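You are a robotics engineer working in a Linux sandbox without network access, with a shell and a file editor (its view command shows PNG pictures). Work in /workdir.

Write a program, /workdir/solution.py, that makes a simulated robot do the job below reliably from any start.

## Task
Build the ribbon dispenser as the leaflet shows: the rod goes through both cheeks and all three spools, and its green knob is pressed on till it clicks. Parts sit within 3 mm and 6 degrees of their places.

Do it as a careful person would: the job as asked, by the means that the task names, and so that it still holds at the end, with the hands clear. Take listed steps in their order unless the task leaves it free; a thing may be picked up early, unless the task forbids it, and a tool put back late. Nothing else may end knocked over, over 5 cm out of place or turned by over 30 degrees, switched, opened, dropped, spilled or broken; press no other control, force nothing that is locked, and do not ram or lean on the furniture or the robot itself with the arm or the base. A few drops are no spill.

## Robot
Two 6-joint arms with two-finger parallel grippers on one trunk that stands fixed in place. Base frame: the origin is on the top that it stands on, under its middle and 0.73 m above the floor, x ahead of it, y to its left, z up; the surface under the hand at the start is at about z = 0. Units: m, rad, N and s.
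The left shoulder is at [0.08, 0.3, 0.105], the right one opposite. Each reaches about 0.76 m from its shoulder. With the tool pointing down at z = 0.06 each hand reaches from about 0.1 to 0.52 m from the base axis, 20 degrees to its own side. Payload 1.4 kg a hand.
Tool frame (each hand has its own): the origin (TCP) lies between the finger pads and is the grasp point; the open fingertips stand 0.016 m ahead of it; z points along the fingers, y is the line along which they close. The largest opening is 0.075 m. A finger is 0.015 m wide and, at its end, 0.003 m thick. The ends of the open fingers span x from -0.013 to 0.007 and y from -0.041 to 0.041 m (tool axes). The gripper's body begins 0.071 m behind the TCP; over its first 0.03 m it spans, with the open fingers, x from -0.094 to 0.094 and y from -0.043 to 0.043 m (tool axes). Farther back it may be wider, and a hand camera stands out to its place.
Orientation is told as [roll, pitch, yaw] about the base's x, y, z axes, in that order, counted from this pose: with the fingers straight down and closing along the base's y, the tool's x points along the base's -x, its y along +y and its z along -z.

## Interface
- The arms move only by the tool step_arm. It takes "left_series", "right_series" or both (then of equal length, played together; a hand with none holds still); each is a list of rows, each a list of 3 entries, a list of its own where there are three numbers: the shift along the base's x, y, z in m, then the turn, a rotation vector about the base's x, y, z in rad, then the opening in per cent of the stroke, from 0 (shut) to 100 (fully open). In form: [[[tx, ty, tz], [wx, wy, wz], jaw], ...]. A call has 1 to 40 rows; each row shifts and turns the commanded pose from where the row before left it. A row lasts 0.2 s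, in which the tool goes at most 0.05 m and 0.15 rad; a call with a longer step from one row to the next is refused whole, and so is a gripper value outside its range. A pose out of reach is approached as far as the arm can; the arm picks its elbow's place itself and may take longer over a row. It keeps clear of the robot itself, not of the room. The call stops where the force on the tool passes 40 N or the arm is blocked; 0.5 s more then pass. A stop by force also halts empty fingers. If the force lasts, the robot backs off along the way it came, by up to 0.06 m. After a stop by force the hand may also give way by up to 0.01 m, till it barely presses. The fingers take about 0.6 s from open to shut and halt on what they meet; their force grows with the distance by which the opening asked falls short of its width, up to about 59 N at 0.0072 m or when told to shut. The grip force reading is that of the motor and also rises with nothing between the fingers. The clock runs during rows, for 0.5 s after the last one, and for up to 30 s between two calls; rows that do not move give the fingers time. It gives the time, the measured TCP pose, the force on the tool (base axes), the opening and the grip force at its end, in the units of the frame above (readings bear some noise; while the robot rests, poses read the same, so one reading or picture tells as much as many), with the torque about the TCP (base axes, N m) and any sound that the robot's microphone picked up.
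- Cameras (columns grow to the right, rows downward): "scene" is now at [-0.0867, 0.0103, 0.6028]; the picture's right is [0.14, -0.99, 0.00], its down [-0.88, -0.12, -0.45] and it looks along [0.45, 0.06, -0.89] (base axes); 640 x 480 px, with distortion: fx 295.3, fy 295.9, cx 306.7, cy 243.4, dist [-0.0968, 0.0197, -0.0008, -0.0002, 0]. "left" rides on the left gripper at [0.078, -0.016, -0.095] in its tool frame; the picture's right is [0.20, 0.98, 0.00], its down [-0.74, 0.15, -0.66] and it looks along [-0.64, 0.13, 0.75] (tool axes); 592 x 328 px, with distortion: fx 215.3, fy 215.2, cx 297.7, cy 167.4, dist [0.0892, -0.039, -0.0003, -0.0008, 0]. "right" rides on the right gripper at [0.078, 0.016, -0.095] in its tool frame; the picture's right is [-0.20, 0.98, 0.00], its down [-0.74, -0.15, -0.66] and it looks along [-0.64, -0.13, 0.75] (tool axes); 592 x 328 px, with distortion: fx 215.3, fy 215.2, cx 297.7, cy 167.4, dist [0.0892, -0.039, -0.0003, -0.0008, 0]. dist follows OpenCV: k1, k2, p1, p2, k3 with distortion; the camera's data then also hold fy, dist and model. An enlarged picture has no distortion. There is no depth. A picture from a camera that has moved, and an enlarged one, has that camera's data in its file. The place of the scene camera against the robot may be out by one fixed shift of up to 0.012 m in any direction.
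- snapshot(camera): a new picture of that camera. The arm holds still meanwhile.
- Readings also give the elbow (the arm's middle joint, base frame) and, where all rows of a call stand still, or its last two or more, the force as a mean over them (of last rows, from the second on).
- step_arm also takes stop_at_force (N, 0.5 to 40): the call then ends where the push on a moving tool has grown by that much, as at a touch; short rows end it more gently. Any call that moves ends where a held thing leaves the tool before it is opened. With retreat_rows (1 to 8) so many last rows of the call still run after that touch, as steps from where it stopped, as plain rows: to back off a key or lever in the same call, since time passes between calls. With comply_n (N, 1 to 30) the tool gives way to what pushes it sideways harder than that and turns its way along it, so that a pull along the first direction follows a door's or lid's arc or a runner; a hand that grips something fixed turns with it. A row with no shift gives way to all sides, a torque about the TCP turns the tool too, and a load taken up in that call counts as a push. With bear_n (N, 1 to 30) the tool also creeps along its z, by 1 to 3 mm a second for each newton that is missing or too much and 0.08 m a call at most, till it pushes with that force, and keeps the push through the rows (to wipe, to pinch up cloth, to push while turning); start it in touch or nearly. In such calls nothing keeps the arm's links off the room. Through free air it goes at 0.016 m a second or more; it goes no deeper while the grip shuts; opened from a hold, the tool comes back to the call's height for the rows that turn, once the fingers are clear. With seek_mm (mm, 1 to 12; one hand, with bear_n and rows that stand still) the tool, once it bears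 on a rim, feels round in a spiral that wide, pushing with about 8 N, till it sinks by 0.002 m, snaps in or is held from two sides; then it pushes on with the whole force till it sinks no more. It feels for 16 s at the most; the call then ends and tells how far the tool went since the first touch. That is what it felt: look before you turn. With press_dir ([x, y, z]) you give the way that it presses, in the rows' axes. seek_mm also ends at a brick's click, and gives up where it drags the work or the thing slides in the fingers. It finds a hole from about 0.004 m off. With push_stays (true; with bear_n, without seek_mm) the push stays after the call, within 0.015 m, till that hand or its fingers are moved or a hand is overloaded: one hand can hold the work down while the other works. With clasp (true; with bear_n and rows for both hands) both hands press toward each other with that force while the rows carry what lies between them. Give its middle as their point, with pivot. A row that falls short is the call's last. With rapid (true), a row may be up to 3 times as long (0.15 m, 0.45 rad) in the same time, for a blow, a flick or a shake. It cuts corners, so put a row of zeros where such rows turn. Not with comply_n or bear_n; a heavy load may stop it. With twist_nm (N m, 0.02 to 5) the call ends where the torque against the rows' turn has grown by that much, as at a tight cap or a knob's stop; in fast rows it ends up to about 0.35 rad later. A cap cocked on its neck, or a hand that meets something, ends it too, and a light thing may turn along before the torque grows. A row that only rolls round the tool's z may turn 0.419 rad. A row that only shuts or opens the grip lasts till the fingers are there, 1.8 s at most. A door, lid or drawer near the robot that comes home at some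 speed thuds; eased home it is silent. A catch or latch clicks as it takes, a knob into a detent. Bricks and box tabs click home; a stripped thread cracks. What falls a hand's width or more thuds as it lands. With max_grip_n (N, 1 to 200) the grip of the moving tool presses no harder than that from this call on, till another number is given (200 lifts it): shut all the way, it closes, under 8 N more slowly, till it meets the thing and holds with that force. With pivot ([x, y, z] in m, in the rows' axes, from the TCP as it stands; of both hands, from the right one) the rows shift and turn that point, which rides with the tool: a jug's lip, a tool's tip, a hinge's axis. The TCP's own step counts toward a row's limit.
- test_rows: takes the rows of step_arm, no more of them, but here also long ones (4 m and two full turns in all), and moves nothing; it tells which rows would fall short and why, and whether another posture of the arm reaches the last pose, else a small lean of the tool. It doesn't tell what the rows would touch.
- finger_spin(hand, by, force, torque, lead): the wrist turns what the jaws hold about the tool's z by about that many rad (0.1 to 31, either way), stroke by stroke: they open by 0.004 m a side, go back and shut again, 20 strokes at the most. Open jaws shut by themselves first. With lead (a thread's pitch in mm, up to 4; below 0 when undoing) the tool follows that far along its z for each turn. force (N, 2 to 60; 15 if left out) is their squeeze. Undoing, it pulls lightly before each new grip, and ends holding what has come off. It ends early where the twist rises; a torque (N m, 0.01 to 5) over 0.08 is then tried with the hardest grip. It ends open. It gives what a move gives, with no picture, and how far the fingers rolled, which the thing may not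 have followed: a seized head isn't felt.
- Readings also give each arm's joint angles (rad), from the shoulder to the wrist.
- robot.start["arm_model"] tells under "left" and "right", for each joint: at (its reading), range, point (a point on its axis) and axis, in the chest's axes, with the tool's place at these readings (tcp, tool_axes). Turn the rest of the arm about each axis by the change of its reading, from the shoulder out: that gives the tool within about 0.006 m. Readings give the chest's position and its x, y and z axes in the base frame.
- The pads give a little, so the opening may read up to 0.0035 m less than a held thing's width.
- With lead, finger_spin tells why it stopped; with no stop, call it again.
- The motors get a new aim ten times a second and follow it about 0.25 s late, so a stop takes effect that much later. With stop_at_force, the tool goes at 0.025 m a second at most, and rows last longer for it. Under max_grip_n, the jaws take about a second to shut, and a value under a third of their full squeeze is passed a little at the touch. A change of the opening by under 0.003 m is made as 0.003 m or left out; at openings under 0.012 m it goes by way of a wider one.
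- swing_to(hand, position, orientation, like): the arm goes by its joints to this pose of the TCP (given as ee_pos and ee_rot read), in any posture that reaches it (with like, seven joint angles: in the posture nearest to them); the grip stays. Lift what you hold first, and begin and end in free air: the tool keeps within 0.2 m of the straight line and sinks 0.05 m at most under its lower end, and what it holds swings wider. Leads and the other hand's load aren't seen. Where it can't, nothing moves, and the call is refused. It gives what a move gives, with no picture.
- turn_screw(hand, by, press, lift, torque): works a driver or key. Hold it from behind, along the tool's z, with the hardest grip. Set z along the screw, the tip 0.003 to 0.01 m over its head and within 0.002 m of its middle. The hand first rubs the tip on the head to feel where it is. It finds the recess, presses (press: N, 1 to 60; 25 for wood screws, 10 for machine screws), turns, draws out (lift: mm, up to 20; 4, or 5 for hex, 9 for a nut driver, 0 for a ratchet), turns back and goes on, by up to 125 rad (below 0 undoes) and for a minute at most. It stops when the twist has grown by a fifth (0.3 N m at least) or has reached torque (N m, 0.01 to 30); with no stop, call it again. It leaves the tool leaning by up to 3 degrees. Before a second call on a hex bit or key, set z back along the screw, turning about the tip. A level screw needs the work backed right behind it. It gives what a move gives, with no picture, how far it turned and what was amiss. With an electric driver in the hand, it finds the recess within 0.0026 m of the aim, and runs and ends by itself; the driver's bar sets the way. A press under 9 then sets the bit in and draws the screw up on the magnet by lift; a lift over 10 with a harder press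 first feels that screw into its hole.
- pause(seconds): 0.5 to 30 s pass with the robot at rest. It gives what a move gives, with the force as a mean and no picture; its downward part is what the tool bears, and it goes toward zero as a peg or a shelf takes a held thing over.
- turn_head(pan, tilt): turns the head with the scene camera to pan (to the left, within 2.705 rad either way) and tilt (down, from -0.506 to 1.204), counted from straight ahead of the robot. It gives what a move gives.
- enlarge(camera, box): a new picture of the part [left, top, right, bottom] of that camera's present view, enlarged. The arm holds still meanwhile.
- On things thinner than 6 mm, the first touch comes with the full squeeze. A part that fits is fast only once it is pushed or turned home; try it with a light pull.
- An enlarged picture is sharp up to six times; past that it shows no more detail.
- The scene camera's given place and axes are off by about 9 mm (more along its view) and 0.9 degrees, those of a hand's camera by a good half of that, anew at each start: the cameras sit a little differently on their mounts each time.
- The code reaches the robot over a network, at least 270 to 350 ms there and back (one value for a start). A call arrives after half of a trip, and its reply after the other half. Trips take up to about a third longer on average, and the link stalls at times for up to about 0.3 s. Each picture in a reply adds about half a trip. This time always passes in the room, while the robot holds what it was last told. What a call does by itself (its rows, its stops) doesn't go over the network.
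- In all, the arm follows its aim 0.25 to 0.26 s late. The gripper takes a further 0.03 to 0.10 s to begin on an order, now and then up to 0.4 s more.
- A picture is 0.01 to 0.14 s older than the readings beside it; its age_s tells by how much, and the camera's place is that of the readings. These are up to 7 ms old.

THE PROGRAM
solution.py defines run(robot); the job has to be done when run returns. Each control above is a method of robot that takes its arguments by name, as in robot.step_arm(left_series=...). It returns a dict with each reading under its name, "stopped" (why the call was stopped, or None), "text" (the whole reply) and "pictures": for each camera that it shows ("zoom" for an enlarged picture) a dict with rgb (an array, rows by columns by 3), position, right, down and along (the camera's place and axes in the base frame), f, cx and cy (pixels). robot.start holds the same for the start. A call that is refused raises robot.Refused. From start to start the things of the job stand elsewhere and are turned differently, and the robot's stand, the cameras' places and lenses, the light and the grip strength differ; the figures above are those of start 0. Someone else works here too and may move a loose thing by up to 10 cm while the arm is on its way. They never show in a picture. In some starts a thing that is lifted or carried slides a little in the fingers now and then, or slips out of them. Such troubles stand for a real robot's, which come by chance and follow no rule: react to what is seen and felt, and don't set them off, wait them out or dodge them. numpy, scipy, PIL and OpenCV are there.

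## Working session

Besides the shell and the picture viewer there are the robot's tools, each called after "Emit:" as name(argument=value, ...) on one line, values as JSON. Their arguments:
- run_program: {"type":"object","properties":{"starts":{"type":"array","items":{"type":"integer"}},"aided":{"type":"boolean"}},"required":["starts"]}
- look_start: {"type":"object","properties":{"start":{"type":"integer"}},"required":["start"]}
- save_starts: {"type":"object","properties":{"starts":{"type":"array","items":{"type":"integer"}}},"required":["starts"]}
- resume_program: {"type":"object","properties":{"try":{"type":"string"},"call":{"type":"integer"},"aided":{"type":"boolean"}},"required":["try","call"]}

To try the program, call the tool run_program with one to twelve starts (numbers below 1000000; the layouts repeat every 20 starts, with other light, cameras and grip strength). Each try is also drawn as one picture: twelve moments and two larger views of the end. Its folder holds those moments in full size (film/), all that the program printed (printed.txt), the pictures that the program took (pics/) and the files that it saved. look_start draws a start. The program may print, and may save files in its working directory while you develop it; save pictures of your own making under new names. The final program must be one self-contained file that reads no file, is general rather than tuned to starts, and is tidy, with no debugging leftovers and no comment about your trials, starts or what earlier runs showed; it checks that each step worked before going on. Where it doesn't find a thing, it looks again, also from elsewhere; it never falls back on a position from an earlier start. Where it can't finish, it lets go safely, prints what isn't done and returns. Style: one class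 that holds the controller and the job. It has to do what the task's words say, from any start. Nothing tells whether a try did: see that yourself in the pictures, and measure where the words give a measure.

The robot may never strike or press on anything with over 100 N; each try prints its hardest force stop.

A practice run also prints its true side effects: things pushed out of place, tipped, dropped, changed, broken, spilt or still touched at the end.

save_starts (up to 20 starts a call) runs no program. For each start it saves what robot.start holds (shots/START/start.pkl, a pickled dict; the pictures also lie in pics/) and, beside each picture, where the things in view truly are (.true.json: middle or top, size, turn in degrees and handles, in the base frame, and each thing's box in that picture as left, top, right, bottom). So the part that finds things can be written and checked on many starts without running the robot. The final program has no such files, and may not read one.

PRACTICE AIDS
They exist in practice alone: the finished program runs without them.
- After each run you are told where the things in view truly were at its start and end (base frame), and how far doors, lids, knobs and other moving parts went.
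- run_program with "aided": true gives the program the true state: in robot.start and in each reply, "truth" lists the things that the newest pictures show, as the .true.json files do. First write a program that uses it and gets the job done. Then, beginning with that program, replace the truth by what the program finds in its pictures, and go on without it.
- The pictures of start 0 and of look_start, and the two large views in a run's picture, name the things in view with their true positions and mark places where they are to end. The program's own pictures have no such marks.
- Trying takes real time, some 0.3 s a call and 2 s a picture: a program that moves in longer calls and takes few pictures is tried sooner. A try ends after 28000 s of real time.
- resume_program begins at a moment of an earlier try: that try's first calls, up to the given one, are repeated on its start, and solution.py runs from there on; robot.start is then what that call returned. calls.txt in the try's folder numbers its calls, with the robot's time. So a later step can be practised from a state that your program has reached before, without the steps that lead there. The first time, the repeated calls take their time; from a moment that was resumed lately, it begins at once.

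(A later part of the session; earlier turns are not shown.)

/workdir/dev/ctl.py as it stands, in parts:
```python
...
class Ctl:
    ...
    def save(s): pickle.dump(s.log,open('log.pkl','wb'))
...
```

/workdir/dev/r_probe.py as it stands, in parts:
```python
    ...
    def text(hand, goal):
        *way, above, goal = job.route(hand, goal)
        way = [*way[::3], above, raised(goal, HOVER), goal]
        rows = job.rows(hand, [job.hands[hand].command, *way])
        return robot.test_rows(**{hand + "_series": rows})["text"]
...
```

Emit:
run_program(starts=[296,297,298,299,300,301,302,303,304,305])

```text
start 296: the program ran to its end; ended at 686 s after 403 calls; force stops 0; side effects: none; picture: runs/062_start296/film.png
truly, at the start (base frame, m): dispenser base middle [0.251, 0.034, 0.018], turned 92.0 degrees; red ribbon spool middle [0.425, 0.065, 0.036], turned 103.0 degrees; yellow ribbon spool middle [0.398, 0.178, 0.036], turned 103.0 degrees; blue ribbon spool middle [0.411, 0.124, 0.036], turned 103.0 degrees; dispenser cheek middle [0.238, 0.193, 0.037], turned 18.0 degrees; dispenser cheek middle [0.287, 0.209, 0.037], turned 18.0 degrees; dispenser rod middle [0.446, -0.113, 0.023], turned -80.0 degrees; end knob middle [0.389, -0.046, 0.022], turned 103.0 degrees; letter l type block middle [0.359, 0.367, 0.012], turned -75.0 degrees; lock wedge middle [0.269, 0.363, 0.011], turned -77.0 degrees; letter a type block middle [0.335, 0.436, 0.012], turned -71.0 degrees; slotted rack middle [0.263, 0.201, 0.008], turned -72.0 degrees; spool rest middle [0.412, 0.12, 0.009], turned -77.0 degrees; letter t type block middle [0.255, 0.432, 0.012], turned -96.0 degrees; rod rest middle [0.421, -0.113, 0.012], turned -83.0 degrees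; letter u type block middle [0.381, 0.538, 0.012], turned -157.0 degrees
truly, at the end (base frame, m): dispenser base middle [0.222, 0.018, 0.018], turned -90.0 degrees; red ribbon spool middle [0.223, 0.052, 0.048], turned 180.0 degrees; yellow ribbon spool middle [0.222, 0.012, 0.048], turned -113.0 degrees; blue ribbon spool middle [0.222, -0.022, 0.048], turned -109.0 degrees; dispenser cheek middle [0.222, -0.048, 0.04], turned 90.0 degrees; dispenser cheek middle [0.223, 0.084, 0.04], turned 90.0 degrees; dispenser rod middle [0.222, 0.012, 0.048], turned 0.0 degrees; end knob middle [0.223, 0.1, 0.048], turned 179.0 degrees; letter t type block middle [0.255, 0.432, 0.012], turned -96.0 degrees; lock wedge middle [0.269, 0.363, 0.011], turned -77.0 degrees; letter a type block middle [0.335, 0.436, 0.012], turned -71.0 degrees; letter l type block middle [0.359, 0.367, 0.012], turned -75.0 degrees; letter u type block middle [0.381, 0.538, 0.012], turned -157.0 degrees; slotted rack middle [0.262, 0.201, 0.008], turned -72.0 degrees; letter h type block middle [0.381, 0.628, 0.012], turned -93.0 degrees; spool rest middle [0.412, 0.119, 0.009], turned -77.0 degrees
The dispenser is built.

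start 297: the program ran to its end; ended at 703 s after 436 calls; force stops 0; side effects: none; picture: runs/062_start297/film.png
truly, at the start (base frame, m): dispenser base middle [0.194, -0.047, 0.018], turned 149.0 degrees; red ribbon spool middle [0.41, 0.089, 0.036], turned 84.0 degrees; yellow ribbon spool middle [0.423, 0.204, 0.036], turned 84.0 degrees; blue ribbon spool middle [0.417, 0.149, 0.036], turned 84.0 degrees; dispenser cheek middle [0.172, 0.18, 0.037], turned 23.0 degrees; dispenser cheek middle [0.22, 0.2, 0.037], turned 23.0 degrees; dispenser rod middle [0.324, -0.315, 0.023], turned -77.0 degrees; end knob middle [0.264, -0.251, 0.022], turned 106.0 degrees; letter l type block middle [0.386, 0.299, 0.012], turned -82.0 degrees; letter a type block middle [0.371, 0.371, 0.012], turned -78.0 degrees; lock wedge middle [0.297, 0.305, 0.011], turned -84.0 degrees; rod rest middle [0.299, -0.316, 0.012], turned -81.0 degrees; letter t type block middle [0.291, 0.376, 0.012], turned -103.0 degrees; spool rest middle [0.416, 0.145, 0.009], turned -96.0 degrees; letter u type block middle [0.427, 0.467, 0.012], turned -164.0 degrees; dispenser leaflet middle [0.585, -0.135, 0.133], turned -98.0 degrees
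truly, at the end (base frame, m): dispenser base middle [0.224, 0.023, 0.018], turned -91.0 degrees; red ribbon spool middle [0.225, 0.057, 0.048], turned 179.0 degrees; yellow ribbon spool middle [0.224, 0.017, 0.048], turned 179.0 degrees; blue ribbon spool middle [0.224, -0.017, 0.048], turned -73.0 degrees; dispenser cheek middle [0.224, -0.043, 0.04], turned 89.0 degrees; dispenser cheek middle [0.225, 0.089, 0.04], turned 90.0 degrees; dispenser rod middle [0.225, 0.017, 0.048], turned 180.0 degrees; end knob middle [0.225, 0.105, 0.048], turned 6.0 degrees; letter t type block middle [0.291, 0.376, 0.012], turned -103.0 degrees; lock wedge middle [0.297, 0.305, 0.011], turned -84.0 degrees; rod rest middle [0.301, -0.316, 0.012], turned -81.0 degrees; letter a type block middle [0.371, 0.371, 0.012], turned -78.0 degrees; letter l type block middle [0.386, 0.299, 0.012], turned -82.0 degrees; slotted rack middle [0.196, 0.19, 0.008], turned -68.0 degrees; letter u type block middle [0.427, 0.467, 0.012], turned -164.0 degrees; letter h type block middle [0.438, 0.557, 0.012], turned -100.0 degrees
The dispenser is built.

start 298: the program ran to its end; ended at 691 s after 404 calls; force stops 0; side effects: none; picture: runs/062_start298/film.png
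truly, at the start (base frame, m): dispenser base middle [0.266, 0.023, 0.018], turned -3.0 degrees; red ribbon spool middle [0.349, 0.167, 0.036], turned 78.0 degrees; yellow ribbon spool middle [0.373, 0.281, 0.036], turned 78.0 degrees; blue ribbon spool middle [0.362, 0.226, 0.036], turned 78.0 degrees; dispenser cheek middle [0.179, 0.238, 0.037], turned -33.0 degrees; dispenser cheek middle [0.223, 0.21, 0.037], turned -33.0 degrees; dispenser rod middle [0.26, -0.179, 0.023], turned -68.0 degrees; end knob middle [0.191, -0.125, 0.022], turned 115.0 degrees; spool rest middle [0.361, 0.222, 0.009], turned -102.0 degrees; letter l type block middle [0.309, 0.39, 0.012], turned -84.0 degrees; rod rest middle [0.236, -0.184, 0.012], turned -72.0 degrees; letter a type block middle [0.296, 0.462, 0.012], turned -80.0 degrees; slotted rack middle [0.201, 0.224, 0.008], turned -123.0 degrees; dispenser leaflet middle [0.491, -0.1, 0.133], turned -95.0 degrees; letter u type block middle [0.356, 0.556, 0.012], turned -166.0 degrees; letter h type block middle [0.37, 0.645, 0.012], turned -102.0 degrees
truly, at the end (base frame, m): dispenser base middle [0.22, 0.026, 0.018], turned -89.0 degrees; red ribbon spool middle [0.22, 0.06, 0.048], turned -178.0 degrees; yellow ribbon spool middle [0.22, 0.02, 0.048], turned 0.0 degrees; blue ribbon spool middle [0.221, -0.014, 0.048], turned 0.0 degrees; dispenser cheek middle [0.22, 0.092, 0.04], turned -89.0 degrees; dispenser cheek middle [0.221, -0.04, 0.04], turned -89.0 degrees; dispenser rod middle [0.22, 0.021, 0.048], turned -179.0 degrees; end knob middle [0.219, 0.109, 0.048], turned -179.0 degrees; lock wedge middle [0.22, 0.399, 0.011], turned -86.0 degrees; letter t type block middle [0.217, 0.47, 0.012], turned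 -105.0 degrees; letter l type block middle [0.309, 0.39, 0.012], turned -84.0 degrees; letter a type block middle [0.296, 0.462, 0.012], turned -80.0 degrees; slotted rack middle [0.226, 0.209, 0.008], turned -124.0 degrees; letter u type block middle [0.356, 0.556, 0.012], turned -166.0 degrees; rod rest middle [0.237, -0.184, 0.012], turned -72.0 degrees; spool rest middle [0.361, 0.222, 0.009], turned -102.0 degrees
The dispenser is built.

start 299: the program ran to its end; ended at 709 s after 417 calls; force stops 0; side effects: none; picture: runs/062_start299/film.png
truly, at the start (base frame, m): dispenser base middle [0.235, -0.037, 0.018], turned 85.0 degrees; red ribbon spool middle [0.387, 0.098, 0.036], turned 76.0 degrees; yellow ribbon spool middle [0.415, 0.21, 0.036], turned 76.0 degrees; blue ribbon spool middle [0.401, 0.156, 0.036], turned 76.0 degrees; dispenser cheek middle [0.245, 0.217, 0.037], turned 9.0 degrees; dispenser cheek middle [0.296, 0.225, 0.037], turned 9.0 degrees; dispenser rod middle [0.412, -0.199, 0.023], turned -94.0 degrees; end knob middle [0.374, -0.12, 0.022], turned 89.0 degrees; letter l type block middle [0.368, 0.325, 0.012], turned -80.0 degrees; letter a type block middle [0.351, 0.395, 0.012], turned -76.0 degrees; rod rest middle [0.388, -0.193, 0.012], turned -98.0 degrees; lock wedge middle [0.278, 0.328, 0.011], turned -82.0 degrees; spool rest middle [0.4, 0.152, 0.009], turned -104.0 degrees; slotted rack middle [0.271, 0.221, 0.008], turned -81.0 degrees; letter t type block middle [0.271, 0.399, 0.012], turned -101.0 degrees; letter u type block middle [0.405, 0.493, 0.012], turned -162.0 degrees
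truly, at the end (base frame, m): dispenser base middle [0.223, 0.025, 0.018], turned -89.0 degrees; red ribbon spool middle [0.222, 0.059, 0.048], turned -179.0 degrees; yellow ribbon spool middle [0.223, 0.019, 0.048], turned -179.0 degrees; blue ribbon spool middle [0.224, -0.015, 0.048], turned -179.0 degrees; dispenser cheek middle [0.224, -0.041, 0.04], turned 91.0 degrees; dispenser cheek middle [0.222, 0.091, 0.04], turned 91.0 degrees; dispenser rod middle [0.223, 0.02, 0.048], turned -179.0 degrees; end knob middle [0.222, 0.108, 0.048], turned -180.0 degrees; letter t type block middle [0.271, 0.399, 0.012], turned -101.0 degrees; lock wedge middle [0.278, 0.328, 0.011], turned -82.0 degrees; letter a type block middle [0.351, 0.395, 0.012], turned -76.0 degrees; letter l type block middle [0.368, 0.325, 0.012], turned -80.0 degrees; slotted rack middle [0.27, 0.221, 0.008], turned -81.0 degrees; letter u type block middle [0.405, 0.493, 0.012], turned -162.0 degrees; letter h type block middle [0.414, 0.583, 0.012], turned -98.0 degrees; rod rest middle [0.388, -0.193, 0.012], turned -98.0 degrees
Setback: the base has left the hand.
Setback: the cheek 1 has left the hand.
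The dispenser is built.

start 300: the program ran to its end; ended at 759 s after 458 calls; force stops 0; side effects: none; picture: runs/062_start300/film.png
truly, at the start (base frame, m): dispenser base middle [0.227, -0.079, 0.018], turned 2.0 degrees; red ribbon spool middle [0.356, 0.065, 0.036], turned 90.0 degrees; yellow ribbon spool middle [0.357, 0.181, 0.036], turned 90.0 degrees; blue ribbon spool middle [0.357, 0.125, 0.036], turned 90.0 degrees; dispenser cheek middle [0.073, 0.086, 0.037], turned 31.0 degrees; dispenser cheek middle [0.117, 0.113, 0.037], turned 31.0 degrees; dispenser rod middle [0.279, -0.241, 0.023], turned -53.0 degrees; end knob middle [0.198, -0.208, 0.022], turned 130.0 degrees; letter l type block middle [0.27, 0.269, 0.012], turned -75.0 degrees; letter a type block middle [0.247, 0.338, 0.012], turned -71.0 degrees; dispenser leaflet middle [0.531, -0.163, 0.133], turned -88.0 degrees; rod rest middle [0.257, -0.253, 0.012], turned -56.0 degrees; letter u type block middle [0.292, 0.44, 0.012], turned -157.0 degrees; spool rest middle [0.357, 0.121, 0.009], turned -90.0 degrees; lock wedge middle [0.18, 0.265, 0.011], turned -77.0 degrees; letter t type block middle [0.167, 0.334, 0.012], turned -96.0 degrees
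truly, at the end (base frame, m): dispenser base middle [0.219, 0.02, 0.018], turned -91.0 degrees; red ribbon spool middle [0.219, 0.054, 0.048], turned 179.0 degrees; yellow ribbon spool middle [0.219, 0.015, 0.048], turned -161.0 degrees; blue ribbon spool middle [0.218, -0.019, 0.048], turned -1.0 degrees; dispenser cheek middle [0.218, -0.046, 0.04], turned -91.0 degrees; dispenser cheek middle [0.22, 0.086, 0.04], turned 89.0 degrees; dispenser rod middle [0.219, 0.015, 0.048], turned 0.0 degrees; end knob middle [0.22, 0.103, 0.048], turned 179.0 degrees; letter a type block middle [0.247, 0.338, 0.012], turned -71.0 degrees; letter u type block middle [0.292, 0.44, 0.012], turned -157.0 degrees; letter t type block middle [0.167, 0.334, 0.012], turned -96.0 degrees; lock wedge middle [0.18, 0.265, 0.011], turned -77.0 degrees; letter l type block middle [0.27, 0.269, 0.012], turned -75.0 degrees; letter h type block middle [0.293, 0.53, 0.012], turned -93.0 degrees; rod rest middle [0.257, -0.252, 0.012], turned -57.0 degrees; type leaflet middle [0.506, 0.559, 0.133], turned -87.0 degrees
Setback: the base has left the hand.
The dispenser is built.

start 301: the program ran to its end; ended at 665 s after 398 calls; force stops 0; side effects: none; picture: runs/062_start301/film.png
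truly, at the start (base frame, m): dispenser base middle [0.187, 0.053, 0.018], turned -168.0 degrees; red ribbon spool middle [0.363, 0.119, 0.036], turned 82.0 degrees; yellow ribbon spool middle [0.38, 0.234, 0.036], turned 82.0 degrees; blue ribbon spool middle [0.372, 0.179, 0.036], turned 82.0 degrees; dispenser cheek middle [0.241, 0.211, 0.037], turned 33.0 degrees; dispenser cheek middle [0.284, 0.239, 0.037], turned 33.0 degrees; dispenser rod middle [0.385, -0.131, 0.023], turned -106.0 degrees; end knob middle [0.364, -0.046, 0.022], turned 77.0 degrees; spool rest middle [0.371, 0.175, 0.009], turned -98.0 degrees; slotted rack middle [0.263, 0.225, 0.008], turned -57.0 degrees; letter l type block middle [0.386, 0.463, 0.012], turned -84.0 degrees; rod rest middle [0.363, -0.12, 0.012], turned -110.0 degrees; lock wedge middle [0.296, 0.472, 0.011], turned -86.0 degrees; letter a type block middle [0.372, 0.535, 0.012], turned -80.0 degrees; letter t type block middle [0.293, 0.542, 0.012], turned -105.0 degrees; dispenser leaflet middle [0.593, 0.059, 0.133], turned -95.0 degrees
truly, at the end (base frame, m): dispenser base middle [0.221, 0.018, 0.018], turned -91.0 degrees; red ribbon spool middle [0.222, 0.052, 0.048], turned -130.0 degrees; yellow ribbon spool middle [0.221, 0.011, 0.048], turned -130.0 degrees; blue ribbon spool middle [0.221, -0.022, 0.048], turned -1.0 degrees; dispenser cheek middle [0.221, -0.048, 0.04], turned 89.0 degrees; dispenser cheek middle [0.222, 0.084, 0.04], turned 89.0 degrees; dispenser rod middle [0.222, 0.013, 0.048], turned 179.0 degrees; end knob middle [0.223, 0.101, 0.048], turned -1.0 degrees; lock wedge middle [0.296, 0.472, 0.011], turned -86.0 degrees; letter t type block middle [0.293, 0.542, 0.012],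 turned -105.0 degrees; letter l type block middle [0.386, 0.463, 0.012], turned -84.0 degrees; slotted rack middle [0.262, 0.225, 0.008], turned -57.0 degrees; letter a type block middle [0.372, 0.535, 0.012], turned -80.0 degrees; spool rest middle [0.371, 0.175, 0.009], turned -98.0 degrees; letter u type block middle [0.432, 0.629, 0.012], turned -166.0 degrees; rod rest middle [0.364, -0.121, 0.012], turned -110.0 degrees
The dispenser is built.

start 302: the program ran to its end; ended at 618 s after 384 calls; force stops 0; side effects: none; picture: runs/062_start302/film.png
truly, at the start (base frame, m): dispenser base middle [0.239, 0.089, 0.018], turned 20.0 degrees; red ribbon spool middle [0.387, 0.17, 0.036], turned 92.0 degrees; yellow ribbon spool middle [0.383, 0.286, 0.036], turned 92.0 degrees; blue ribbon spool middle [0.385, 0.23, 0.036], turned 92.0 degrees; dispenser cheek middle [0.242, 0.229, 0.037], turned 22.0 degrees; dispenser cheek middle [0.29, 0.249, 0.037], turned 22.0 degrees; dispenser rod middle [0.338, -0.146, 0.023], turned -94.0 degrees; end knob middle [0.299, -0.067, 0.022], turned 89.0 degrees; spool rest middle [0.385, 0.226, 0.009], turned -88.0 degrees; letter l type block middle [0.331, 0.414, 0.012], turned -77.0 degrees; slotted rack middle [0.266, 0.239, 0.008], turned -68.0 degrees; rod rest middle [0.314, -0.14, 0.012], turned -98.0 degrees; letter a type block middle [0.309, 0.483, 0.012], turned -73.0 degrees; letter t type block middle [0.229, 0.481, 0.012], turned -98.0 degrees; dispenser leaflet middle [0.556, 0.045, 0.133], turned -86.0 degrees; letter u type block middle [0.357, 0.584, 0.012], turned -159.0 degrees
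truly, at the end (base frame, m): dispenser base middle [0.213, 0.019, 0.018], turned -90.0 degrees; red ribbon spool middle [0.212, 0.053, 0.048], turned -113.0 degrees; yellow ribbon spool middle [0.213, 0.013, 0.048], turned -109.0 degrees; blue ribbon spool middle [0.213, -0.021, 0.048], turned 0.0 degrees; dispenser cheek middle [0.214, -0.047, 0.04], turned 91.0 degrees; dispenser cheek middle [0.212, 0.085, 0.04], turned 90.0 degrees; dispenser rod middle [0.213, 0.014, 0.048], turned 0.0 degrees; end knob middle [0.212, 0.102, 0.048], turned -180.0 degrees; lock wedge middle [0.241, 0.412, 0.011], turned -79.0 degrees; letter t type block middle [0.229, 0.481, 0.012], turned -98.0 degrees; letter l type block middle [0.331, 0.414, 0.012], turned -77.0 degrees; letter a type block middle [0.309, 0.483, 0.012], turned -73.0 degrees; slotted rack middle [0.266, 0.239, 0.008], turned -68.0 degrees; letter u type block middle [0.357, 0.584, 0.012], turned -159.0 degrees; spool rest middle [0.385, 0.226, 0.009], turned -88.0 degrees; rod rest middle [0.313, -0.14, 0.012], turned -98.0 degrees
The dispenser is built.

start 303: the program ran to its end; ended at 848 s after 487 calls; force stops 0; side effects: none; picture: runs/062_start303/film.png
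truly, at the start (base frame, m): dispenser base middle [0.186, 0.002, 0.018], turned 51.0 degrees; red ribbon spool middle [0.328, 0.166, 0.036], turned 83.0 degrees; yellow ribbon spool middle [0.342, 0.281, 0.036], turned 83.0 degrees; blue ribbon spool middle [0.335, 0.225, 0.036], turned 83.0 degrees; dispenser cheek middle [0.157, 0.181, 0.037], turned 4.0 degrees; dispenser cheek middle [0.209, 0.185, 0.037], turned 4.0 degrees; dispenser rod middle [0.383, -0.165, 0.023], turned -76.0 degrees; end knob middle [0.322, -0.102, 0.022], turned 107.0 degrees; spool rest middle [0.335, 0.221, 0.009], turned -97.0 degrees; rod rest middle [0.358, -0.167, 0.012], turned -79.0 degrees; letter l type block middle [0.263, 0.394, 0.012], turned -75.0 degrees; letter a type block middle [0.239, 0.463, 0.012], turned -71.0 degrees; slotted rack middle [0.183, 0.183, 0.008], turned -86.0 degrees; dispenser leaflet middle [0.524, 0.041, 0.133], turned -85.0 degrees; letter t type block middle [0.159, 0.458, 0.012], turned -96.0 degrees; letter u type block middle [0.283, 0.566, 0.012], turned -157.0 degrees
truly, at the end (base frame, m): dispenser base middle [0.223, 0.017, 0.018], turned -88.0 degrees; red ribbon spool middle [0.222, 0.051, 0.048], turned -141.0 degrees; yellow ribbon spool middle [0.223, 0.011, 0.048], turned 2.0 degrees; blue ribbon spool middle [0.225, -0.023, 0.048], turned 2.0 degrees; dispenser cheek middle [0.226, -0.049, 0.04], turned 92.0 degrees; dispenser cheek middle [0.221, 0.083, 0.04], turned 92.0 degrees; dispenser rod middle [0.224, 0.012, 0.048], turned -178.0 degrees; end knob middle [0.22, 0.1, 0.048], turned 6.0 degrees; lock wedge middle [0.173, 0.389, 0.011], turned -77.0 degrees; letter l type block middle [0.263, 0.394, 0.012], turned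 -75.0 degrees; letter a type block middle [0.239, 0.463, 0.012], turned -71.0 degrees; letter t type block middle [0.159, 0.458, 0.012], turned -96.0 degrees; letter u type block middle [0.283, 0.566, 0.012], turned -157.0 degrees; spool rest middle [0.334, 0.221, 0.009], turned -97.0 degrees; slotted rack middle [0.186, 0.181, 0.008], turned -85.0 degrees; rod rest middle [0.359, -0.167, 0.012], turned -79.0 degrees
Setback: the cheek 2 does not go into its place.
The dispenser is built.

start 304: the program ran to its end; ended at 747 s after 480 calls; force stops 0; side effects: none; picture: runs/062_start304/film.png
truly, at the start (base frame, m): dispenser base middle [0.257, -0.007, 0.018], turned 53.0 degrees; red ribbon spool middle [0.4, 0.036, 0.036], turned 96.0 degrees; yellow ribbon spool middle [0.388, 0.151, 0.036], turned 96.0 degrees; blue ribbon spool middle [0.394, 0.095, 0.036], turned 96.0 degrees; dispenser cheek middle [0.222, 0.176, 0.037], turned 6.0 degrees; dispenser cheek middle [0.273, 0.181, 0.037], turned 6.0 degrees; dispenser rod middle [0.344, -0.237, 0.023], turned -66.0 degrees; end knob middle [0.273, -0.185, 0.022], turned 117.0 degrees; letter l type block middle [0.338, 0.296, 0.012], turned -74.0 degrees; letter a type block middle [0.313, 0.364, 0.012], turned -70.0 degrees; rod rest middle [0.319, -0.242, 0.012], turned -70.0 degrees; lock wedge middle [0.248, 0.289, 0.011], turned -76.0 degrees; letter t type block middle [0.233, 0.358, 0.012], turned -95.0 degrees; letter u type block middle [0.355, 0.467, 0.012], turned -156.0 degrees; slotted rack middle [0.248, 0.179, 0.008], turned -84.0 degrees; spool rest middle [0.394, 0.091, 0.009], turned -84.0 degrees
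truly, at the end (base frame, m): dispenser base middle [0.221, 0.018, 0.018], turned -90.0 degrees; red ribbon spool middle [0.221, 0.052, 0.048], turned -180.0 degrees; yellow ribbon spool middle [0.221, 0.012, 0.048], turned -122.0 degrees; blue ribbon spool middle [0.221, -0.022, 0.048], turned -123.0 degrees; dispenser cheek middle [0.221, -0.048, 0.04], turned 90.0 degrees; dispenser cheek middle [0.22, 0.083, 0.04], turned 90.0 degrees; dispenser rod middle [0.221, 0.012, 0.048], turned -180.0 degrees; end knob middle [0.221, 0.1, 0.048], turned -180.0 degrees; letter t type block middle [0.233, 0.358, 0.012], turned -95.0 degrees; letter a type block middle [0.313, 0.364, 0.012], turned -70.0 degrees; lock wedge middle [0.248, 0.289, 0.011], turned -76.0 degrees; letter u type block middle [0.355, 0.467, 0.012], turned -156.0 degrees; letter l type block middle [0.338, 0.296, 0.012], turned -74.0 degrees; letter h type block middle [0.353, 0.557, 0.012], turned -92.0 degrees; rod rest middle [0.319, -0.243, 0.012], turned -70.0 degrees; slotted rack middle [0.247, 0.179, 0.008], turned -84.0 degrees
The dispenser is built.

start 305: the program ran to its end; ended at 720 s after 444 calls; force stops 0; side effects: none; picture: runs/062_start305/film.png
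truly, at the start (base frame, m): dispenser base middle [0.238, -0.103, 0.018], turned 35.0 degrees; red ribbon spool middle [0.425, 0.031, 0.036], turned 102.0 degrees; yellow ribbon spool middle [0.401, 0.145, 0.036], turned 102.0 degrees; blue ribbon spool middle [0.412, 0.09, 0.036], turned 102.0 degrees; dispenser cheek middle [0.158, 0.177, 0.037], turned -19.0 degrees; dispenser cheek middle [0.207, 0.161, 0.037], turned -19.0 degrees; dispenser rod middle [0.333, -0.335, 0.023], turned -76.0 degrees; end knob middle [0.271, -0.272, 0.022], turned 107.0 degrees; letter l type block middle [0.365, 0.283, 0.012], turned -77.0 degrees; letter a type block middle [0.343, 0.353, 0.012], turned -73.0 degrees; rod rest middle [0.308, -0.337, 0.012], turned -79.0 degrees; lock wedge middle [0.275, 0.281, 0.011], turned -79.0 degrees; letter t type block middle [0.264, 0.351, 0.012], turned -98.0 degrees; letter u type block middle [0.391, 0.454, 0.012], turned -159.0 degrees; spool rest middle [0.413, 0.086, 0.009], turned -78.0 degrees; letter h type block middle [0.395, 0.544, 0.012], turned -95.0 degrees
truly, at the end (base frame, m): dispenser base middle [0.22, 0.007, 0.018], turned -90.0 degrees; red ribbon spool middle [0.22, 0.041, 0.048], turned 180.0 degrees; yellow ribbon spool middle [0.219, 0.001, 0.048], turned 180.0 degrees; blue ribbon spool middle [0.219, -0.033, 0.048], turned -138.0 degrees; dispenser cheek middle [0.22, 0.073, 0.04], turned 90.0 degrees; dispenser cheek middle [0.22, -0.059, 0.04], turned 90.0 degrees; dispenser rod middle [0.22, 0.001, 0.048], turned 180.0 degrees; end knob middle [0.22, 0.089, 0.048], turned 0.0 degrees; letter t type block middle [0.264, 0.351, 0.012], turned -98.0 degrees; rod rest middle [0.31, -0.337, 0.012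], turned -79.0 degrees; lock wedge middle [0.275, 0.281, 0.011], turned -79.0 degrees; letter a type block middle [0.343, 0.353, 0.012], turned -73.0 degrees; letter u type block middle [0.391, 0.454, 0.012], turned -159.0 degrees; letter l type block middle [0.365, 0.283, 0.012], turned -77.0 degrees; letter h type block middle [0.395, 0.544, 0.012], turned -95.0 degrees; slotted rack middle [0.181, 0.17, 0.008], turned -108.0 degrees
The dispenser is built.
```

Emit:
run_program(starts=[306,307,308,309,310,311,312,313,314,315])

```text
start 306: the program ran to its end; ended at 783 s after 451 calls; force stops 0; side effects: none; picture: runs/063_start306/film.png
truly, at the start (base frame, m): dispenser base middle [0.266, 0.013, 0.018], turned 106.0 degrees; red ribbon spool middle [0.411, 0.036, 0.036], turned 93.0 degrees; yellow ribbon spool middle [0.405, 0.151, 0.036], turned 93.0 degrees; blue ribbon spool middle [0.408, 0.096, 0.036], turned 93.0 degrees; dispenser cheek middle [0.211, 0.186, 0.037], turned 4.0 degrees; dispenser cheek middle [0.263, 0.19, 0.037], turned 4.0 degrees; dispenser rod middle [0.426, -0.195, 0.023], turned -52.0 degrees; end knob middle [0.345, -0.163, 0.022], turned 131.0 degrees; letter l type block middle [0.337, 0.364, 0.012], turned -73.0 degrees; rod rest middle [0.404, -0.207, 0.012], turned -56.0 degrees; lock wedge middle [0.248, 0.357, 0.011], turned -75.0 degrees; letter a type block middle [0.312, 0.432, 0.012], turned -69.0 degrees; slotted rack middle [0.237, 0.188, 0.008], turned -86.0 degrees; spool rest middle [0.408, 0.092, 0.009], turned -87.0 degrees; letter u type block middle [0.353, 0.536, 0.012], turned -155.0 degrees; dispenser leaflet middle [0.601, -0.056, 0.133], turned -87.0 degrees
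truly, at the end (base frame, m): dispenser base middle [0.221, 0.017, 0.018], turned -90.0 degrees; red ribbon spool middle [0.221, 0.051, 0.048], turned 180.0 degrees; yellow ribbon spool middle [0.221, 0.012, 0.048], turned 180.0 degrees; blue ribbon spool middle [0.22, -0.023, 0.048], turned -96.0 degrees; dispenser cheek middle [0.221, -0.049, 0.04], turned 90.0 degrees; dispenser cheek middle [0.221, 0.083, 0.04], turned 90.0 degrees; dispenser rod middle [0.221, 0.012, 0.048], turned 180.0 degrees; end knob middle [0.221, 0.1, 0.048], turned 180.0 degrees; letter t type block middle [0.232, 0.426, 0.012], turned -94.0 degrees; lock wedge middle [0.248, 0.357, 0.011], turned -75.0 degrees; letter a type block middle [0.312, 0.432, 0.012], turned -69.0 degrees; letter l type block middle [0.337, 0.364, 0.012], turned -73.0 degrees; letter u type block middle [0.353, 0.536, 0.012], turned -155.0 degrees; slotted rack middle [0.237, 0.188, 0.008], turned -86.0 degrees; letter h type block middle [0.35, 0.626, 0.012], turned -91.0 degrees; rod rest middle [0.404, -0.207, 0.012], turned -56.0 degrees
The dispenser is built.

start 307: the program ran to its end; ended at 733 s after 431 calls; force stops 0; side effects: none; picture: runs/063_start307/film.png
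truly, at the start (base frame, m): dispenser base middle [0.212, -0.048, 0.018], turned -112.0 degrees; red ribbon spool middle [0.334, -0.041, 0.036], turned 81.0 degrees; yellow ribbon spool middle [0.351, 0.074, 0.036], turned 81.0 degrees; blue ribbon spool middle [0.343, 0.018, 0.036], turned 81.0 degrees; dispenser cheek middle [0.122, 0.134, 0.037], turned -15.0 degrees; dispenser cheek middle [0.172, 0.12, 0.037], turned -15.0 degrees; dispenser rod middle [0.23, -0.34, 0.023], turned -105.0 degrees; end knob middle [0.207, -0.255, 0.022], turned 78.0 degrees; letter a type block middle [0.299, 0.311, 0.012], turned -79.0 degrees; letter l type block middle [0.312, 0.24, 0.012], turned -83.0 degrees; rod rest middle [0.207, -0.329, 0.012], turned -109.0 degrees; letter u type block middle [0.358, 0.406, 0.012], turned -165.0 degrees; letter t type block middle [0.219, 0.319, 0.012], turned -104.0 degrees; lock wedge middle [0.223, 0.248, 0.011], turned -85.0 degrees; letter h type block middle [0.372, 0.495, 0.012], turned -101.0 degrees; type leaflet middle [0.586, 0.495, 0.133], turned -95.0 degrees
truly, at the end (base frame, m): dispenser base middle [0.241, 0.015, 0.018], turned -96.0 degrees; red ribbon spool middle [0.245, 0.049, 0.048], turned 174.0 degrees; yellow ribbon spool middle [0.241, 0.009, 0.048], turned 174.0 degrees; blue ribbon spool middle [0.237, -0.025, 0.048], turned 174.0 degrees; dispenser cheek middle [0.248, 0.081, 0.04], turned 84.0 degrees; dispenser cheek middle [0.235, -0.051, 0.04], turned -96.0 degrees; dispenser rod middle [0.241, 0.01, 0.048], turned 174.0 degrees; end knob middle [0.25, 0.098, 0.048], turned -5.0 degrees; letter t type block middle [0.219, 0.319, 0.012], turned -104.0 degrees; rod rest middle [0.208, -0.33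, 0.012], turned -109.0 degrees; letter a type block middle [0.299, 0.311, 0.012], turned -79.0 degrees; letter u type block middle [0.358, 0.406, 0.012], turned -165.0 degrees; lock wedge middle [0.223, 0.248, 0.011], turned -85.0 degrees; letter h type block middle [0.372, 0.495, 0.012], turned -101.0 degrees; letter l type block middle [0.312, 0.24, 0.012], turned -83.0 degrees; slotted rack middle [0.146, 0.127, 0.008], turned -105.0 degrees
The dispenser is built.

start 308: the program ran to its end; ended at 669 s after 383 calls; force stops 0; side effects: none; picture: runs/063_start308/film.png
truly, at the start (base frame, m): dispenser base middle [0.192, -0.125, 0.018], turned -30.0 degrees; red ribbon spool middle [0.342, 0.111, 0.036], turned 98.0 degrees; yellow ribbon spool middle [0.325, 0.226, 0.036], turned 98.0 degrees; blue ribbon spool middle [0.333, 0.17, 0.036], turned 98.0 degrees; dispenser cheek middle [0.121, 0.074, 0.037], turned 23.0 degrees; dispenser cheek middle [0.169, 0.094, 0.037], turned 23.0 degrees; dispenser rod middle [0.4, -0.203, 0.023], turned -74.0 degrees; end knob middle [0.337, -0.143, 0.022], turned 109.0 degrees; letter l type block middle [0.289, 0.281, 0.012], turned -73.0 degrees; rod rest middle [0.375, -0.206, 0.012], turned -78.0 degrees; letter a type block middle [0.262, 0.349, 0.012], turned -69.0 degrees; spool rest middle [0.334, 0.166, 0.009], turned -82.0 degrees; letter u type block middle [0.302, 0.453, 0.012], turned -155.0 degrees; lock wedge middle [0.199, 0.272, 0.011], turned -75.0 degrees; letter t type block middle [0.182, 0.341, 0.012], turned -94.0 degrees; letter h type block middle [0.299, 0.543, 0.012], turned -91.0 degrees
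truly, at the end (base frame, m): dispenser base middle [0.257, 0.014, 0.018], turned -90.0 degrees; red ribbon spool middle [0.257, 0.048, 0.048], turned -175.0 degrees; yellow ribbon spool middle [0.257, 0.008, 0.048], turned 0.0 degrees; blue ribbon spool middle [0.257, -0.026, 0.048], turned 0.0 degrees; dispenser cheek middle [0.257, -0.052, 0.04], turned -90.0 degrees; dispenser cheek middle [0.257, 0.08, 0.04], turned 90.0 degrees; dispenser rod middle [0.257, 0.009, 0.048], turned 180.0 degrees; end knob middle [0.258, 0.097, 0.048], turned 180.0 degrees; letter t type block middle [0.182, 0.341, 0.012], turned -94.0 degrees; letter a type block middle [0.262, 0.349, 0.012], turned -69.0 degrees; letter u type block middle [0.302, 0.453, 0.012], turned -155.0 degrees; lock wedge middle [0.199, 0.272, 0.011], turned -75.0 degrees; letter l type block middle [0.289, 0.281, 0.012], turned -73.0 degrees; letter h type block middle [0.299, 0.543, 0.012], turned -91.0 degrees; rod rest middle [0.375, -0.206, 0.012], turned -77.0 degrees; spool rest middle [0.334, 0.166, 0.009], turned -82.0 degrees
The dispenser is built.

start 309: the program ran to its end; ended at 625 s after 378 calls; force stops 0; side effects: none; picture: runs/063_start309/film.png
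truly, at the start (base frame, m): dispenser base middle [0.188, -0.015, 0.018], turned 134.0 degrees; red ribbon spool middle [0.399, 0.101, 0.036], turned 90.0 degrees; yellow ribbon spool middle [0.4, 0.217, 0.036], turned 90.0 degrees; blue ribbon spool middle [0.399, 0.161, 0.036], turned 90.0 degrees; dispenser cheek middle [0.19, 0.142, 0.037], turned 17.0 degrees; dispenser cheek middle [0.24, 0.157, 0.037], turned 17.0 degrees; dispenser rod middle [0.434, -0.122, 0.023], turned -69.0 degrees; end knob middle [0.366, -0.066, 0.022], turned 113.0 degrees; letter l type block middle [0.327, 0.357, 0.012], turned -73.0 degrees; spool rest middle [0.399, 0.157, 0.009], turned -90.0 degrees; letter a type block middle [0.301, 0.425, 0.012], turned -69.0 degrees; lock wedge middle [0.237, 0.349, 0.011], turned -75.0 degrees; rod rest middle [0.409, -0.126, 0.012], turned -73.0 degrees; slotted rack middle [0.215, 0.15, 0.008], turned -73.0 degrees; letter u type block middle [0.343, 0.528, 0.012], turned -155.0 degrees; dispenser leaflet middle [0.59, 0.067, 0.133], turned -82.0 degrees
truly, at the end (base frame, m): dispenser base middle [0.229, -0.003, 0.018], turned -90.0 degrees; red ribbon spool middle [0.229, 0.032, 0.048], turned 180.0 degrees; yellow ribbon spool middle [0.229, -0.008, 0.048], turned -93.0 degrees; blue ribbon spool middle [0.229, -0.043, 0.048], turned -88.0 degrees; dispenser cheek middle [0.229, -0.069, 0.04], turned 90.0 degrees; dispenser cheek middle [0.229, 0.063, 0.04], turned 90.0 degrees; dispenser rod middle [0.229, -0.008, 0.048], turned 180.0 degrees; end knob middle [0.229, 0.08, 0.048], turned 180.0 degrees; letter t type block middle [0.221, 0.418, 0.012], turned -94.0 degrees; lock wedge middle [0.237, 0.349, 0.011], turned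 -75.0 degrees; letter a type block middle [0.301, 0.425, 0.012], turned -69.0 degrees; letter l type block middle [0.327, 0.357, 0.012], turned -73.0 degrees; letter u type block middle [0.343, 0.528, 0.012], turned -155.0 degrees; letter h type block middle [0.34, 0.619, 0.012], turned -91.0 degrees; slotted rack middle [0.214, 0.149, 0.008], turned -73.0 degrees; spool rest middle [0.399, 0.157, 0.009], turned -90.0 degrees
The dispenser is built.

start 310: the program ran to its end; ended at 682 s after 407 calls; force stops 0; side effects: none; picture: runs/063_start310/film.png
truly, at the start (base frame, m): dispenser base middle [0.185, -0.059, 0.018], turned 41.0 degrees; red ribbon spool middle [0.402, 0.218, 0.036], turned 86.0 degrees; yellow ribbon spool middle [0.411, 0.334, 0.036], turned 86.0 degrees; blue ribbon spool middle [0.407, 0.278, 0.036], turned 86.0 degrees; dispenser cheek middle [0.253, 0.166, 0.037], turned -33.0 degrees; dispenser cheek middle [0.296, 0.137, 0.037], turned -33.0 degrees; dispenser rod middle [0.419, -0.204, 0.023], turned -93.0 degrees; end knob middle [0.379, -0.126, 0.022], turned 90.0 degrees; spool rest middle [0.406, 0.274, 0.009], turned -94.0 degrees; letter l type block middle [0.39, 0.392, 0.012], turned -84.0 degrees; rod rest middle [0.395, -0.198, 0.012], turned -97.0 degrees; lock wedge middle [0.3, 0.401, 0.011], turned -86.0 degrees; letter a type block middle [0.377, 0.464, 0.012], turned -80.0 degrees; slotted rack middle [0.275, 0.151, 0.008], turned -123.0 degrees; letter t type block middle [0.297, 0.472, 0.012], turned -105.0 degrees; letter u type block middle [0.436, 0.559, 0.012], turned -166.0 degrees
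truly, at the end (base frame, m): dispenser base middle [0.211, 0.011, 0.018], turned -90.0 degrees; red ribbon spool middle [0.211, 0.045, 0.048], turned -79.0 degrees; yellow ribbon spool middle [0.211, 0.005, 0.048], turned -11.0 degrees; blue ribbon spool middle [0.211, -0.03, 0.048], turned 0.0 degrees; dispenser cheek middle [0.212, 0.077, 0.04], turned 89.0 degrees; dispenser cheek middle [0.21, -0.055, 0.04], turned -91.0 degrees; dispenser rod middle [0.211, 0.006, 0.048], turned -1.0 degrees; end knob middle [0.212, 0.094, 0.048], turned 115.0 degrees; lock wedge middle [0.3, 0.401, 0.011], turned -86.0 degrees; letter t type block middle [0.297, 0.472, 0.012], turned -105.0 degrees; letter a type block middle [0.377, 0.464, 0.012], turned -80.0 degrees; letter l type block middle [0.39, 0.392, 0.012], turned -84.0 degrees; spool rest middle [0.406, 0.274, 0.009], turned -94.0 degrees; slotted rack middle [0.275, 0.151, 0.008], turned -123.0 degrees; letter u type block middle [0.436, 0.559, 0.012], turned -166.0 degrees; rod rest middle [0.396, -0.199, 0.012], turned -97.0 degrees
The dispenser is built.

start 311: the program ran to its end; ended at 760 s after 438 calls; force stops 0; side effects: none; picture: runs/063_start311/film.png
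truly, at the start (base frame, m): dispenser base middle [0.108, 0.113, 0.018], turned 4.0 degrees; red ribbon spool middle [0.386, 0.244, 0.036], turned 87.0 degrees; yellow ribbon spool middle [0.391, 0.36, 0.036], turned 87.0 degrees; blue ribbon spool middle [0.388, 0.304, 0.036], turned 87.0 degrees; dispenser cheek middle [0.24, 0.297, 0.037], turned -26.0 degrees; dispenser cheek middle [0.287, 0.275, 0.037], turned -26.0 degrees; dispenser rod middle [0.429, -0.054, 0.023], turned -69.0 degrees; end knob middle [0.36, 0.001, 0.022], turned 114.0 degrees; spool rest middle [0.388, 0.3, 0.009], turned -93.0 degrees; slotted rack middle [0.263, 0.286, 0.008], turned -116.0 degrees; letter l type block middle [0.338, 0.435, 0.012], turned -74.0 degrees; letter a type block middle [0.313, 0.503, 0.012], turned -70.0 degrees; dispenser leaflet middle [0.584, 0.121, 0.133], turned -88.0 degrees; rod rest middle [0.404, -0.058, 0.012], turned -72.0 degrees; letter t type block middle [0.233, 0.497, 0.012], turned -95.0 degrees; letter u type block middle [0.356, 0.607, 0.012], turned -156.0 degrees
truly, at the end (base frame, m): dispenser base middle [0.217, 0.018, 0.018], turned -90.0 degrees; red ribbon spool middle [0.217, 0.052, 0.048], turned -179.0 degrees; yellow ribbon spool middle [0.217, 0.013, 0.048], turned -82.0 degrees; blue ribbon spool middle [0.217, -0.022, 0.048], turned 0.0 degrees; dispenser cheek middle [0.217, 0.084, 0.04], turned -90.0 degrees; dispenser cheek middle [0.218, -0.047, 0.04], turned -90.0 degrees; dispenser rod middle [0.218, 0.013, 0.048], turned -180.0 degrees; end knob middle [0.218, 0.101, 0.048], turned 0.0 degrees; lock wedge middle [0.249, 0.428, 0.011], turned -76.0 degrees; letter t type block middle [0.233, 0.497, 0.012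], turned -95.0 degrees; letter l type block middle [0.338, 0.435, 0.012], turned -74.0 degrees; slotted rack middle [0.264, 0.286, 0.008], turned -115.0 degrees; letter a type block middle [0.313, 0.503, 0.012], turned -70.0 degrees; spool rest middle [0.388, 0.299, 0.009], turned -93.0 degrees; letter u type block middle [0.356, 0.607, 0.012], turned -156.0 degrees; letter h type block middle [0.354, 0.697, 0.012], turned -92.0 degrees
Setback: the base has left the hand.
The dispenser is built.

start 312: the program ran to its end; ended at 646 s after 385 calls; force stops 0; side effects: none; picture: runs/063_start312/film.png
truly, at the start (base frame, m): dispenser base middle [0.254, 0.055, 0.018], turned 64.0 degrees; red ribbon spool middle [0.395, 0.176, 0.036], turned 86.0 degrees; yellow ribbon spool middle [0.404, 0.291, 0.036], turned 86.0 degrees; blue ribbon spool middle [0.4, 0.236, 0.036], turned 86.0 degrees; dispenser cheek middle [0.261, 0.217, 0.037], turned 26.0 degrees; dispenser cheek middle [0.308, 0.239, 0.037], turned 26.0 degrees; dispenser rod middle [0.318, -0.201, 0.023], turned -97.0 degrees; end knob middle [0.284, -0.12, 0.022], turned 86.0 degrees; spool rest middle [0.399, 0.232, 0.009], turned -94.0 degrees; letter l type block middle [0.386, 0.414, 0.012], turned -84.0 degrees; slotted rack middle [0.285, 0.228, 0.008], turned -64.0 degrees; lock wedge middle [0.296, 0.424, 0.011], turned -86.0 degrees; rod rest middle [0.294, -0.193, 0.012], turned -101.0 degrees; letter a type block middle [0.373, 0.486, 0.012], turned -80.0 degrees; letter t type block middle [0.293, 0.495, 0.012], turned -105.0 degrees; dispenser leaflet middle [0.588, 0.099, 0.133], turned -99.0 degrees
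truly, at the end (base frame, m): dispenser base middle [0.22, 0.02, 0.018], turned -90.0 degrees; red ribbon spool middle [0.22, 0.055, 0.048], turned -55.0 degrees; yellow ribbon spool middle [0.22, 0.015, 0.048], turned -57.0 degrees; blue ribbon spool middle [0.221, -0.02, 0.048], turned 0.0 degrees; dispenser cheek middle [0.22, -0.046, 0.04], turned 90.0 degrees; dispenser cheek middle [0.22, 0.086, 0.04], turned 90.0 degrees; dispenser rod middle [0.22, 0.015, 0.048], turned 0.0 degrees; end knob middle [0.22, 0.103, 0.048], turned 180.0 degrees; lock wedge middle [0.296, 0.424, 0.011], turned -86.0 degrees; letter t type block middle [0.293, 0.495, 0.012], turned -105.0 degrees; letter l type block middle [0.386, 0.414, 0.012], turned -84.0 degrees; letter a type block middle [0.373, 0.486, 0.012], turned -80.0 degrees; slotted rack middle [0.285, 0.228, 0.008], turned -65.0 degrees; rod rest middle [0.295, -0.194, 0.012], turned -101.0 degrees; spool rest middle [0.4, 0.233, 0.009], turned -94.0 degrees; letter u type block middle [0.433, 0.58, 0.012], turned -166.0 degrees
The dispenser is built.

start 313: the program ran to its end; ended at 750 s after 478 calls; force stops 0; side effects: none; picture: runs/063_start313/film.png
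truly, at the start (base frame, m): dispenser base middle [0.158, 0.051, 0.018], turned 136.0 degrees; red ribbon spool middle [0.421, -0.032, 0.036], turned 78.0 degrees; yellow ribbon spool middle [0.444, 0.082, 0.036], turned 78.0 degrees; blue ribbon spool middle [0.433, 0.027, 0.036], turned 78.0 degrees; dispenser cheek middle [0.28, 0.103, 0.037], turned 5.0 degrees; dispenser cheek middle [0.331, 0.108, 0.037], turned 5.0 degrees; dispenser rod middle [0.394, -0.374, 0.023], turned -103.0 degrees; end knob middle [0.368, -0.29, 0.022], turned 80.0 degrees; letter l type block middle [0.364, 0.257, 0.012], turned -75.0 degrees; letter a type block middle [0.34, 0.326, 0.012], turned -71.0 degrees; rod rest middle [0.371, -0.364, 0.012], turned -106.0 degrees; lock wedge middle [0.275, 0.252, 0.011], turned -77.0 degrees; letter u type block middle [0.385, 0.428, 0.012], turned -157.0 degrees; letter t type block middle [0.261, 0.321, 0.012], turned -96.0 degrees; slotted rack middle [0.305, 0.106, 0.008], turned -85.0 degrees; letter h type block middle [0.384, 0.518, 0.012], turned -93.0 degrees
truly, at the end (base frame, m): dispenser base middle [0.2, 0.023, 0.018], turned -90.0 degrees; red ribbon spool middle [0.2, 0.058, 0.048], turned -180.0 degrees; yellow ribbon spool middle [0.2, 0.017, 0.048], turned -180.0 degrees; blue ribbon spool middle [0.2, -0.017, 0.048], turned -180.0 degrees; dispenser cheek middle [0.201, -0.043, 0.04], turned 90.0 degrees; dispenser cheek middle [0.2, 0.089, 0.04], turned 90.0 degrees; dispenser rod middle [0.201, 0.017, 0.048], turned -180.0 degrees; end knob middle [0.2, 0.105, 0.048], turned -180.0 degrees; letter t type block middle [0.261, 0.321, 0.012], turned -96.0 degrees; letter a type block middle [0.34, 0.326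, 0.012], turned -71.0 degrees; lock wedge middle [0.275, 0.252, 0.011], turned -77.0 degrees; rod rest middle [0.371, -0.364, 0.012], turned -106.0 degrees; letter u type block middle [0.385, 0.428, 0.012], turned -157.0 degrees; letter h type block middle [0.384, 0.518, 0.012], turned -93.0 degrees; letter l type block middle [0.364, 0.257, 0.012], turned -75.0 degrees; slotted rack middle [0.305, 0.106, 0.008], turned -85.0 degrees
The dispenser is built.

start 314: the program ran to its end; ended at 791 s after 494 calls; force stops 0; side effects: none; picture: runs/063_start314/film.png
truly, at the start (base frame, m): dispenser base middle [0.133, -0.03, 0.018], turned 105.0 degrees; red ribbon spool middle [0.331, 0.109, 0.036], turned 82.0 degrees; yellow ribbon spool middle [0.346, 0.224, 0.036], turned 82.0 degrees; blue ribbon spool middle [0.339, 0.169, 0.036], turned 82.0 degrees; dispenser cheek middle [0.133, 0.202, 0.037], turned -29.0 degrees; dispenser cheek middle [0.179, 0.177, 0.037], turned -29.0 degrees; dispenser rod middle [0.284, -0.299, 0.023], turned -73.0 degrees; end knob middle [0.219, -0.239, 0.022], turned 110.0 degrees; letter l type block middle [0.295, 0.326, 0.012], turned -75.0 degrees; spool rest middle [0.338, 0.165, 0.009], turned -98.0 degrees; rod rest middle [0.259, -0.302, 0.012], turned -76.0 degrees; letter a type block middle [0.271, 0.395, 0.012], turned -71.0 degrees; lock wedge middle [0.205, 0.321, 0.011], turned -77.0 degrees; letter u type block middle [0.316, 0.497, 0.012], turned -157.0 degrees; dispenser leaflet middle [0.546, -0.081, 0.133], turned -91.0 degrees; slotted rack middle [0.156, 0.189, 0.008], turned -119.0 degrees
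truly, at the end (base frame, m): dispenser base middle [0.222, 0.01, 0.018], turned -91.0 degrees; red ribbon spool middle [0.222, 0.044, 0.048], turned -126.0 degrees; yellow ribbon spool middle [0.222, 0.004, 0.048], turned -131.0 degrees; blue ribbon spool middle [0.221, -0.03, 0.048], turned -1.0 degrees; dispenser cheek middle [0.223, 0.076, 0.04], turned 89.0 degrees; dispenser cheek middle [0.221, -0.056, 0.04], turned 89.0 degrees; dispenser rod middle [0.222, 0.004, 0.048], turned 179.0 degrees; end knob middle [0.223, 0.092, 0.048], turned 0.0 degrees; letter t type block middle [0.191, 0.39, 0.012], turned -96.0 degrees; letter a type block middle [0.271, 0.395, 0.012], turned -71.0 degrees; lock wedge middle [0.205, 0.321, 0.011], turned -77.0 degrees; letter l type block middle [0.295, 0.326, 0.012], turned -75.0 degrees; rod rest middle [0.259, -0.302, 0.012], turned -77.0 degrees; letter u type block middle [0.316, 0.497, 0.012], turned -157.0 degrees; letter h type block middle [0.316, 0.587, 0.012], turned -93.0 degrees; slotted rack middle [0.171, 0.172, 0.008], turned -120.0 degrees
Setback: the base is not where it was.
The dispenser is built.

start 315: the program ran to its end; ended at 687 s after 416 calls; force stops 0; side effects: none; picture: runs/063_start315/film.png
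truly, at the start (base frame, m): dispenser base middle [0.216, -0.05, 0.018], turned -116.0 degrees; red ribbon spool middle [0.398, 0.049, 0.036], turned 85.0 degrees; yellow ribbon spool middle [0.409, 0.164, 0.036], turned 85.0 degrees; blue ribbon spool middle [0.404, 0.109, 0.036], turned 85.0 degrees; dispenser cheek middle [0.136, 0.191, 0.037], turned -25.0 degrees; dispenser cheek middle [0.183, 0.169, 0.037], turned -25.0 degrees; dispenser rod middle [0.394, -0.136, 0.023], turned -96.0 degrees; end knob middle [0.359, -0.056, 0.022], turned 87.0 degrees; letter l type block middle [0.324, 0.352, 0.012], turned -82.0 degrees; letter a type block middle [0.309, 0.423, 0.012], turned -78.0 degrees; lock wedge middle [0.234, 0.358, 0.011], turned -84.0 degrees; rod rest middle [0.37, -0.129, 0.012], turned -100.0 degrees; spool rest middle [0.403, 0.105, 0.009], turned -95.0 degrees; letter u type block middle [0.365, 0.519, 0.012], turned -164.0 degrees; dispenser leaflet middle [0.55, -0.064, 0.133], turned -94.0 degrees; slotted rack middle [0.16, 0.18, 0.008], turned -115.0 degrees
truly, at the end (base frame, m): dispenser base middle [0.22, 0.0, 0.018], turned -90.0 degrees; red ribbon spool middle [0.22, 0.035, 0.048], turned 180.0 degrees; yellow ribbon spool middle [0.22, -0.006, 0.048], turned 180.0 degrees; blue ribbon spool middle [0.22, -0.04, 0.048], turned -129.0 degrees; dispenser cheek middle [0.22, 0.066, 0.04], turned 90.0 degrees; dispenser cheek middle [0.22, -0.066, 0.04], turned 90.0 degrees; dispenser rod middle [0.22, -0.005, 0.048], turned 180.0 degrees; end knob middle [0.22, 0.083, 0.048], turned 179.0 degrees; letter t type block middle [0.229, 0.428, 0.012], turned -103.0 degrees; lock wedge middle [0.234, 0.358, 0.011], turned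 -84.0 degrees; letter a type block middle [0.309, 0.423, 0.012], turned -78.0 degrees; letter l type block middle [0.324, 0.352, 0.012], turned -82.0 degrees; letter u type block middle [0.365, 0.519, 0.012], turned -164.0 degrees; letter h type block middle [0.376, 0.609, 0.012], turned -100.0 degrees; slotted rack middle [0.174, 0.158, 0.008], turned -115.0 degrees; rod rest middle [0.371, -0.129, 0.012], turned -100.0 degrees
The dispenser is built.
```

```bash
cd /workdir && python3 - <<'E'
import glob
from PIL import Image, ImageDraw
ds=sorted(glob.glob('/workdir/runs/06[23]_start*'))
W,H=380,285
m=Image.new('RGB',(W*5,H*4))
for i,d in enumerate(ds):
    z=sorted(glob.glob(d+'/pics/*_zoom.png'))[-3]
    im=Image.open(z).convert('RGB'); im.thumbnail((W,H))
    ImageDraw.Draw(im).text((4,4),d[-3:],fill='red')
    m.paste(im,(i%5*W,i//5*H))
m.save('/workdir/dev/ends_062_063.png')
E
```

```text
(no output)
```

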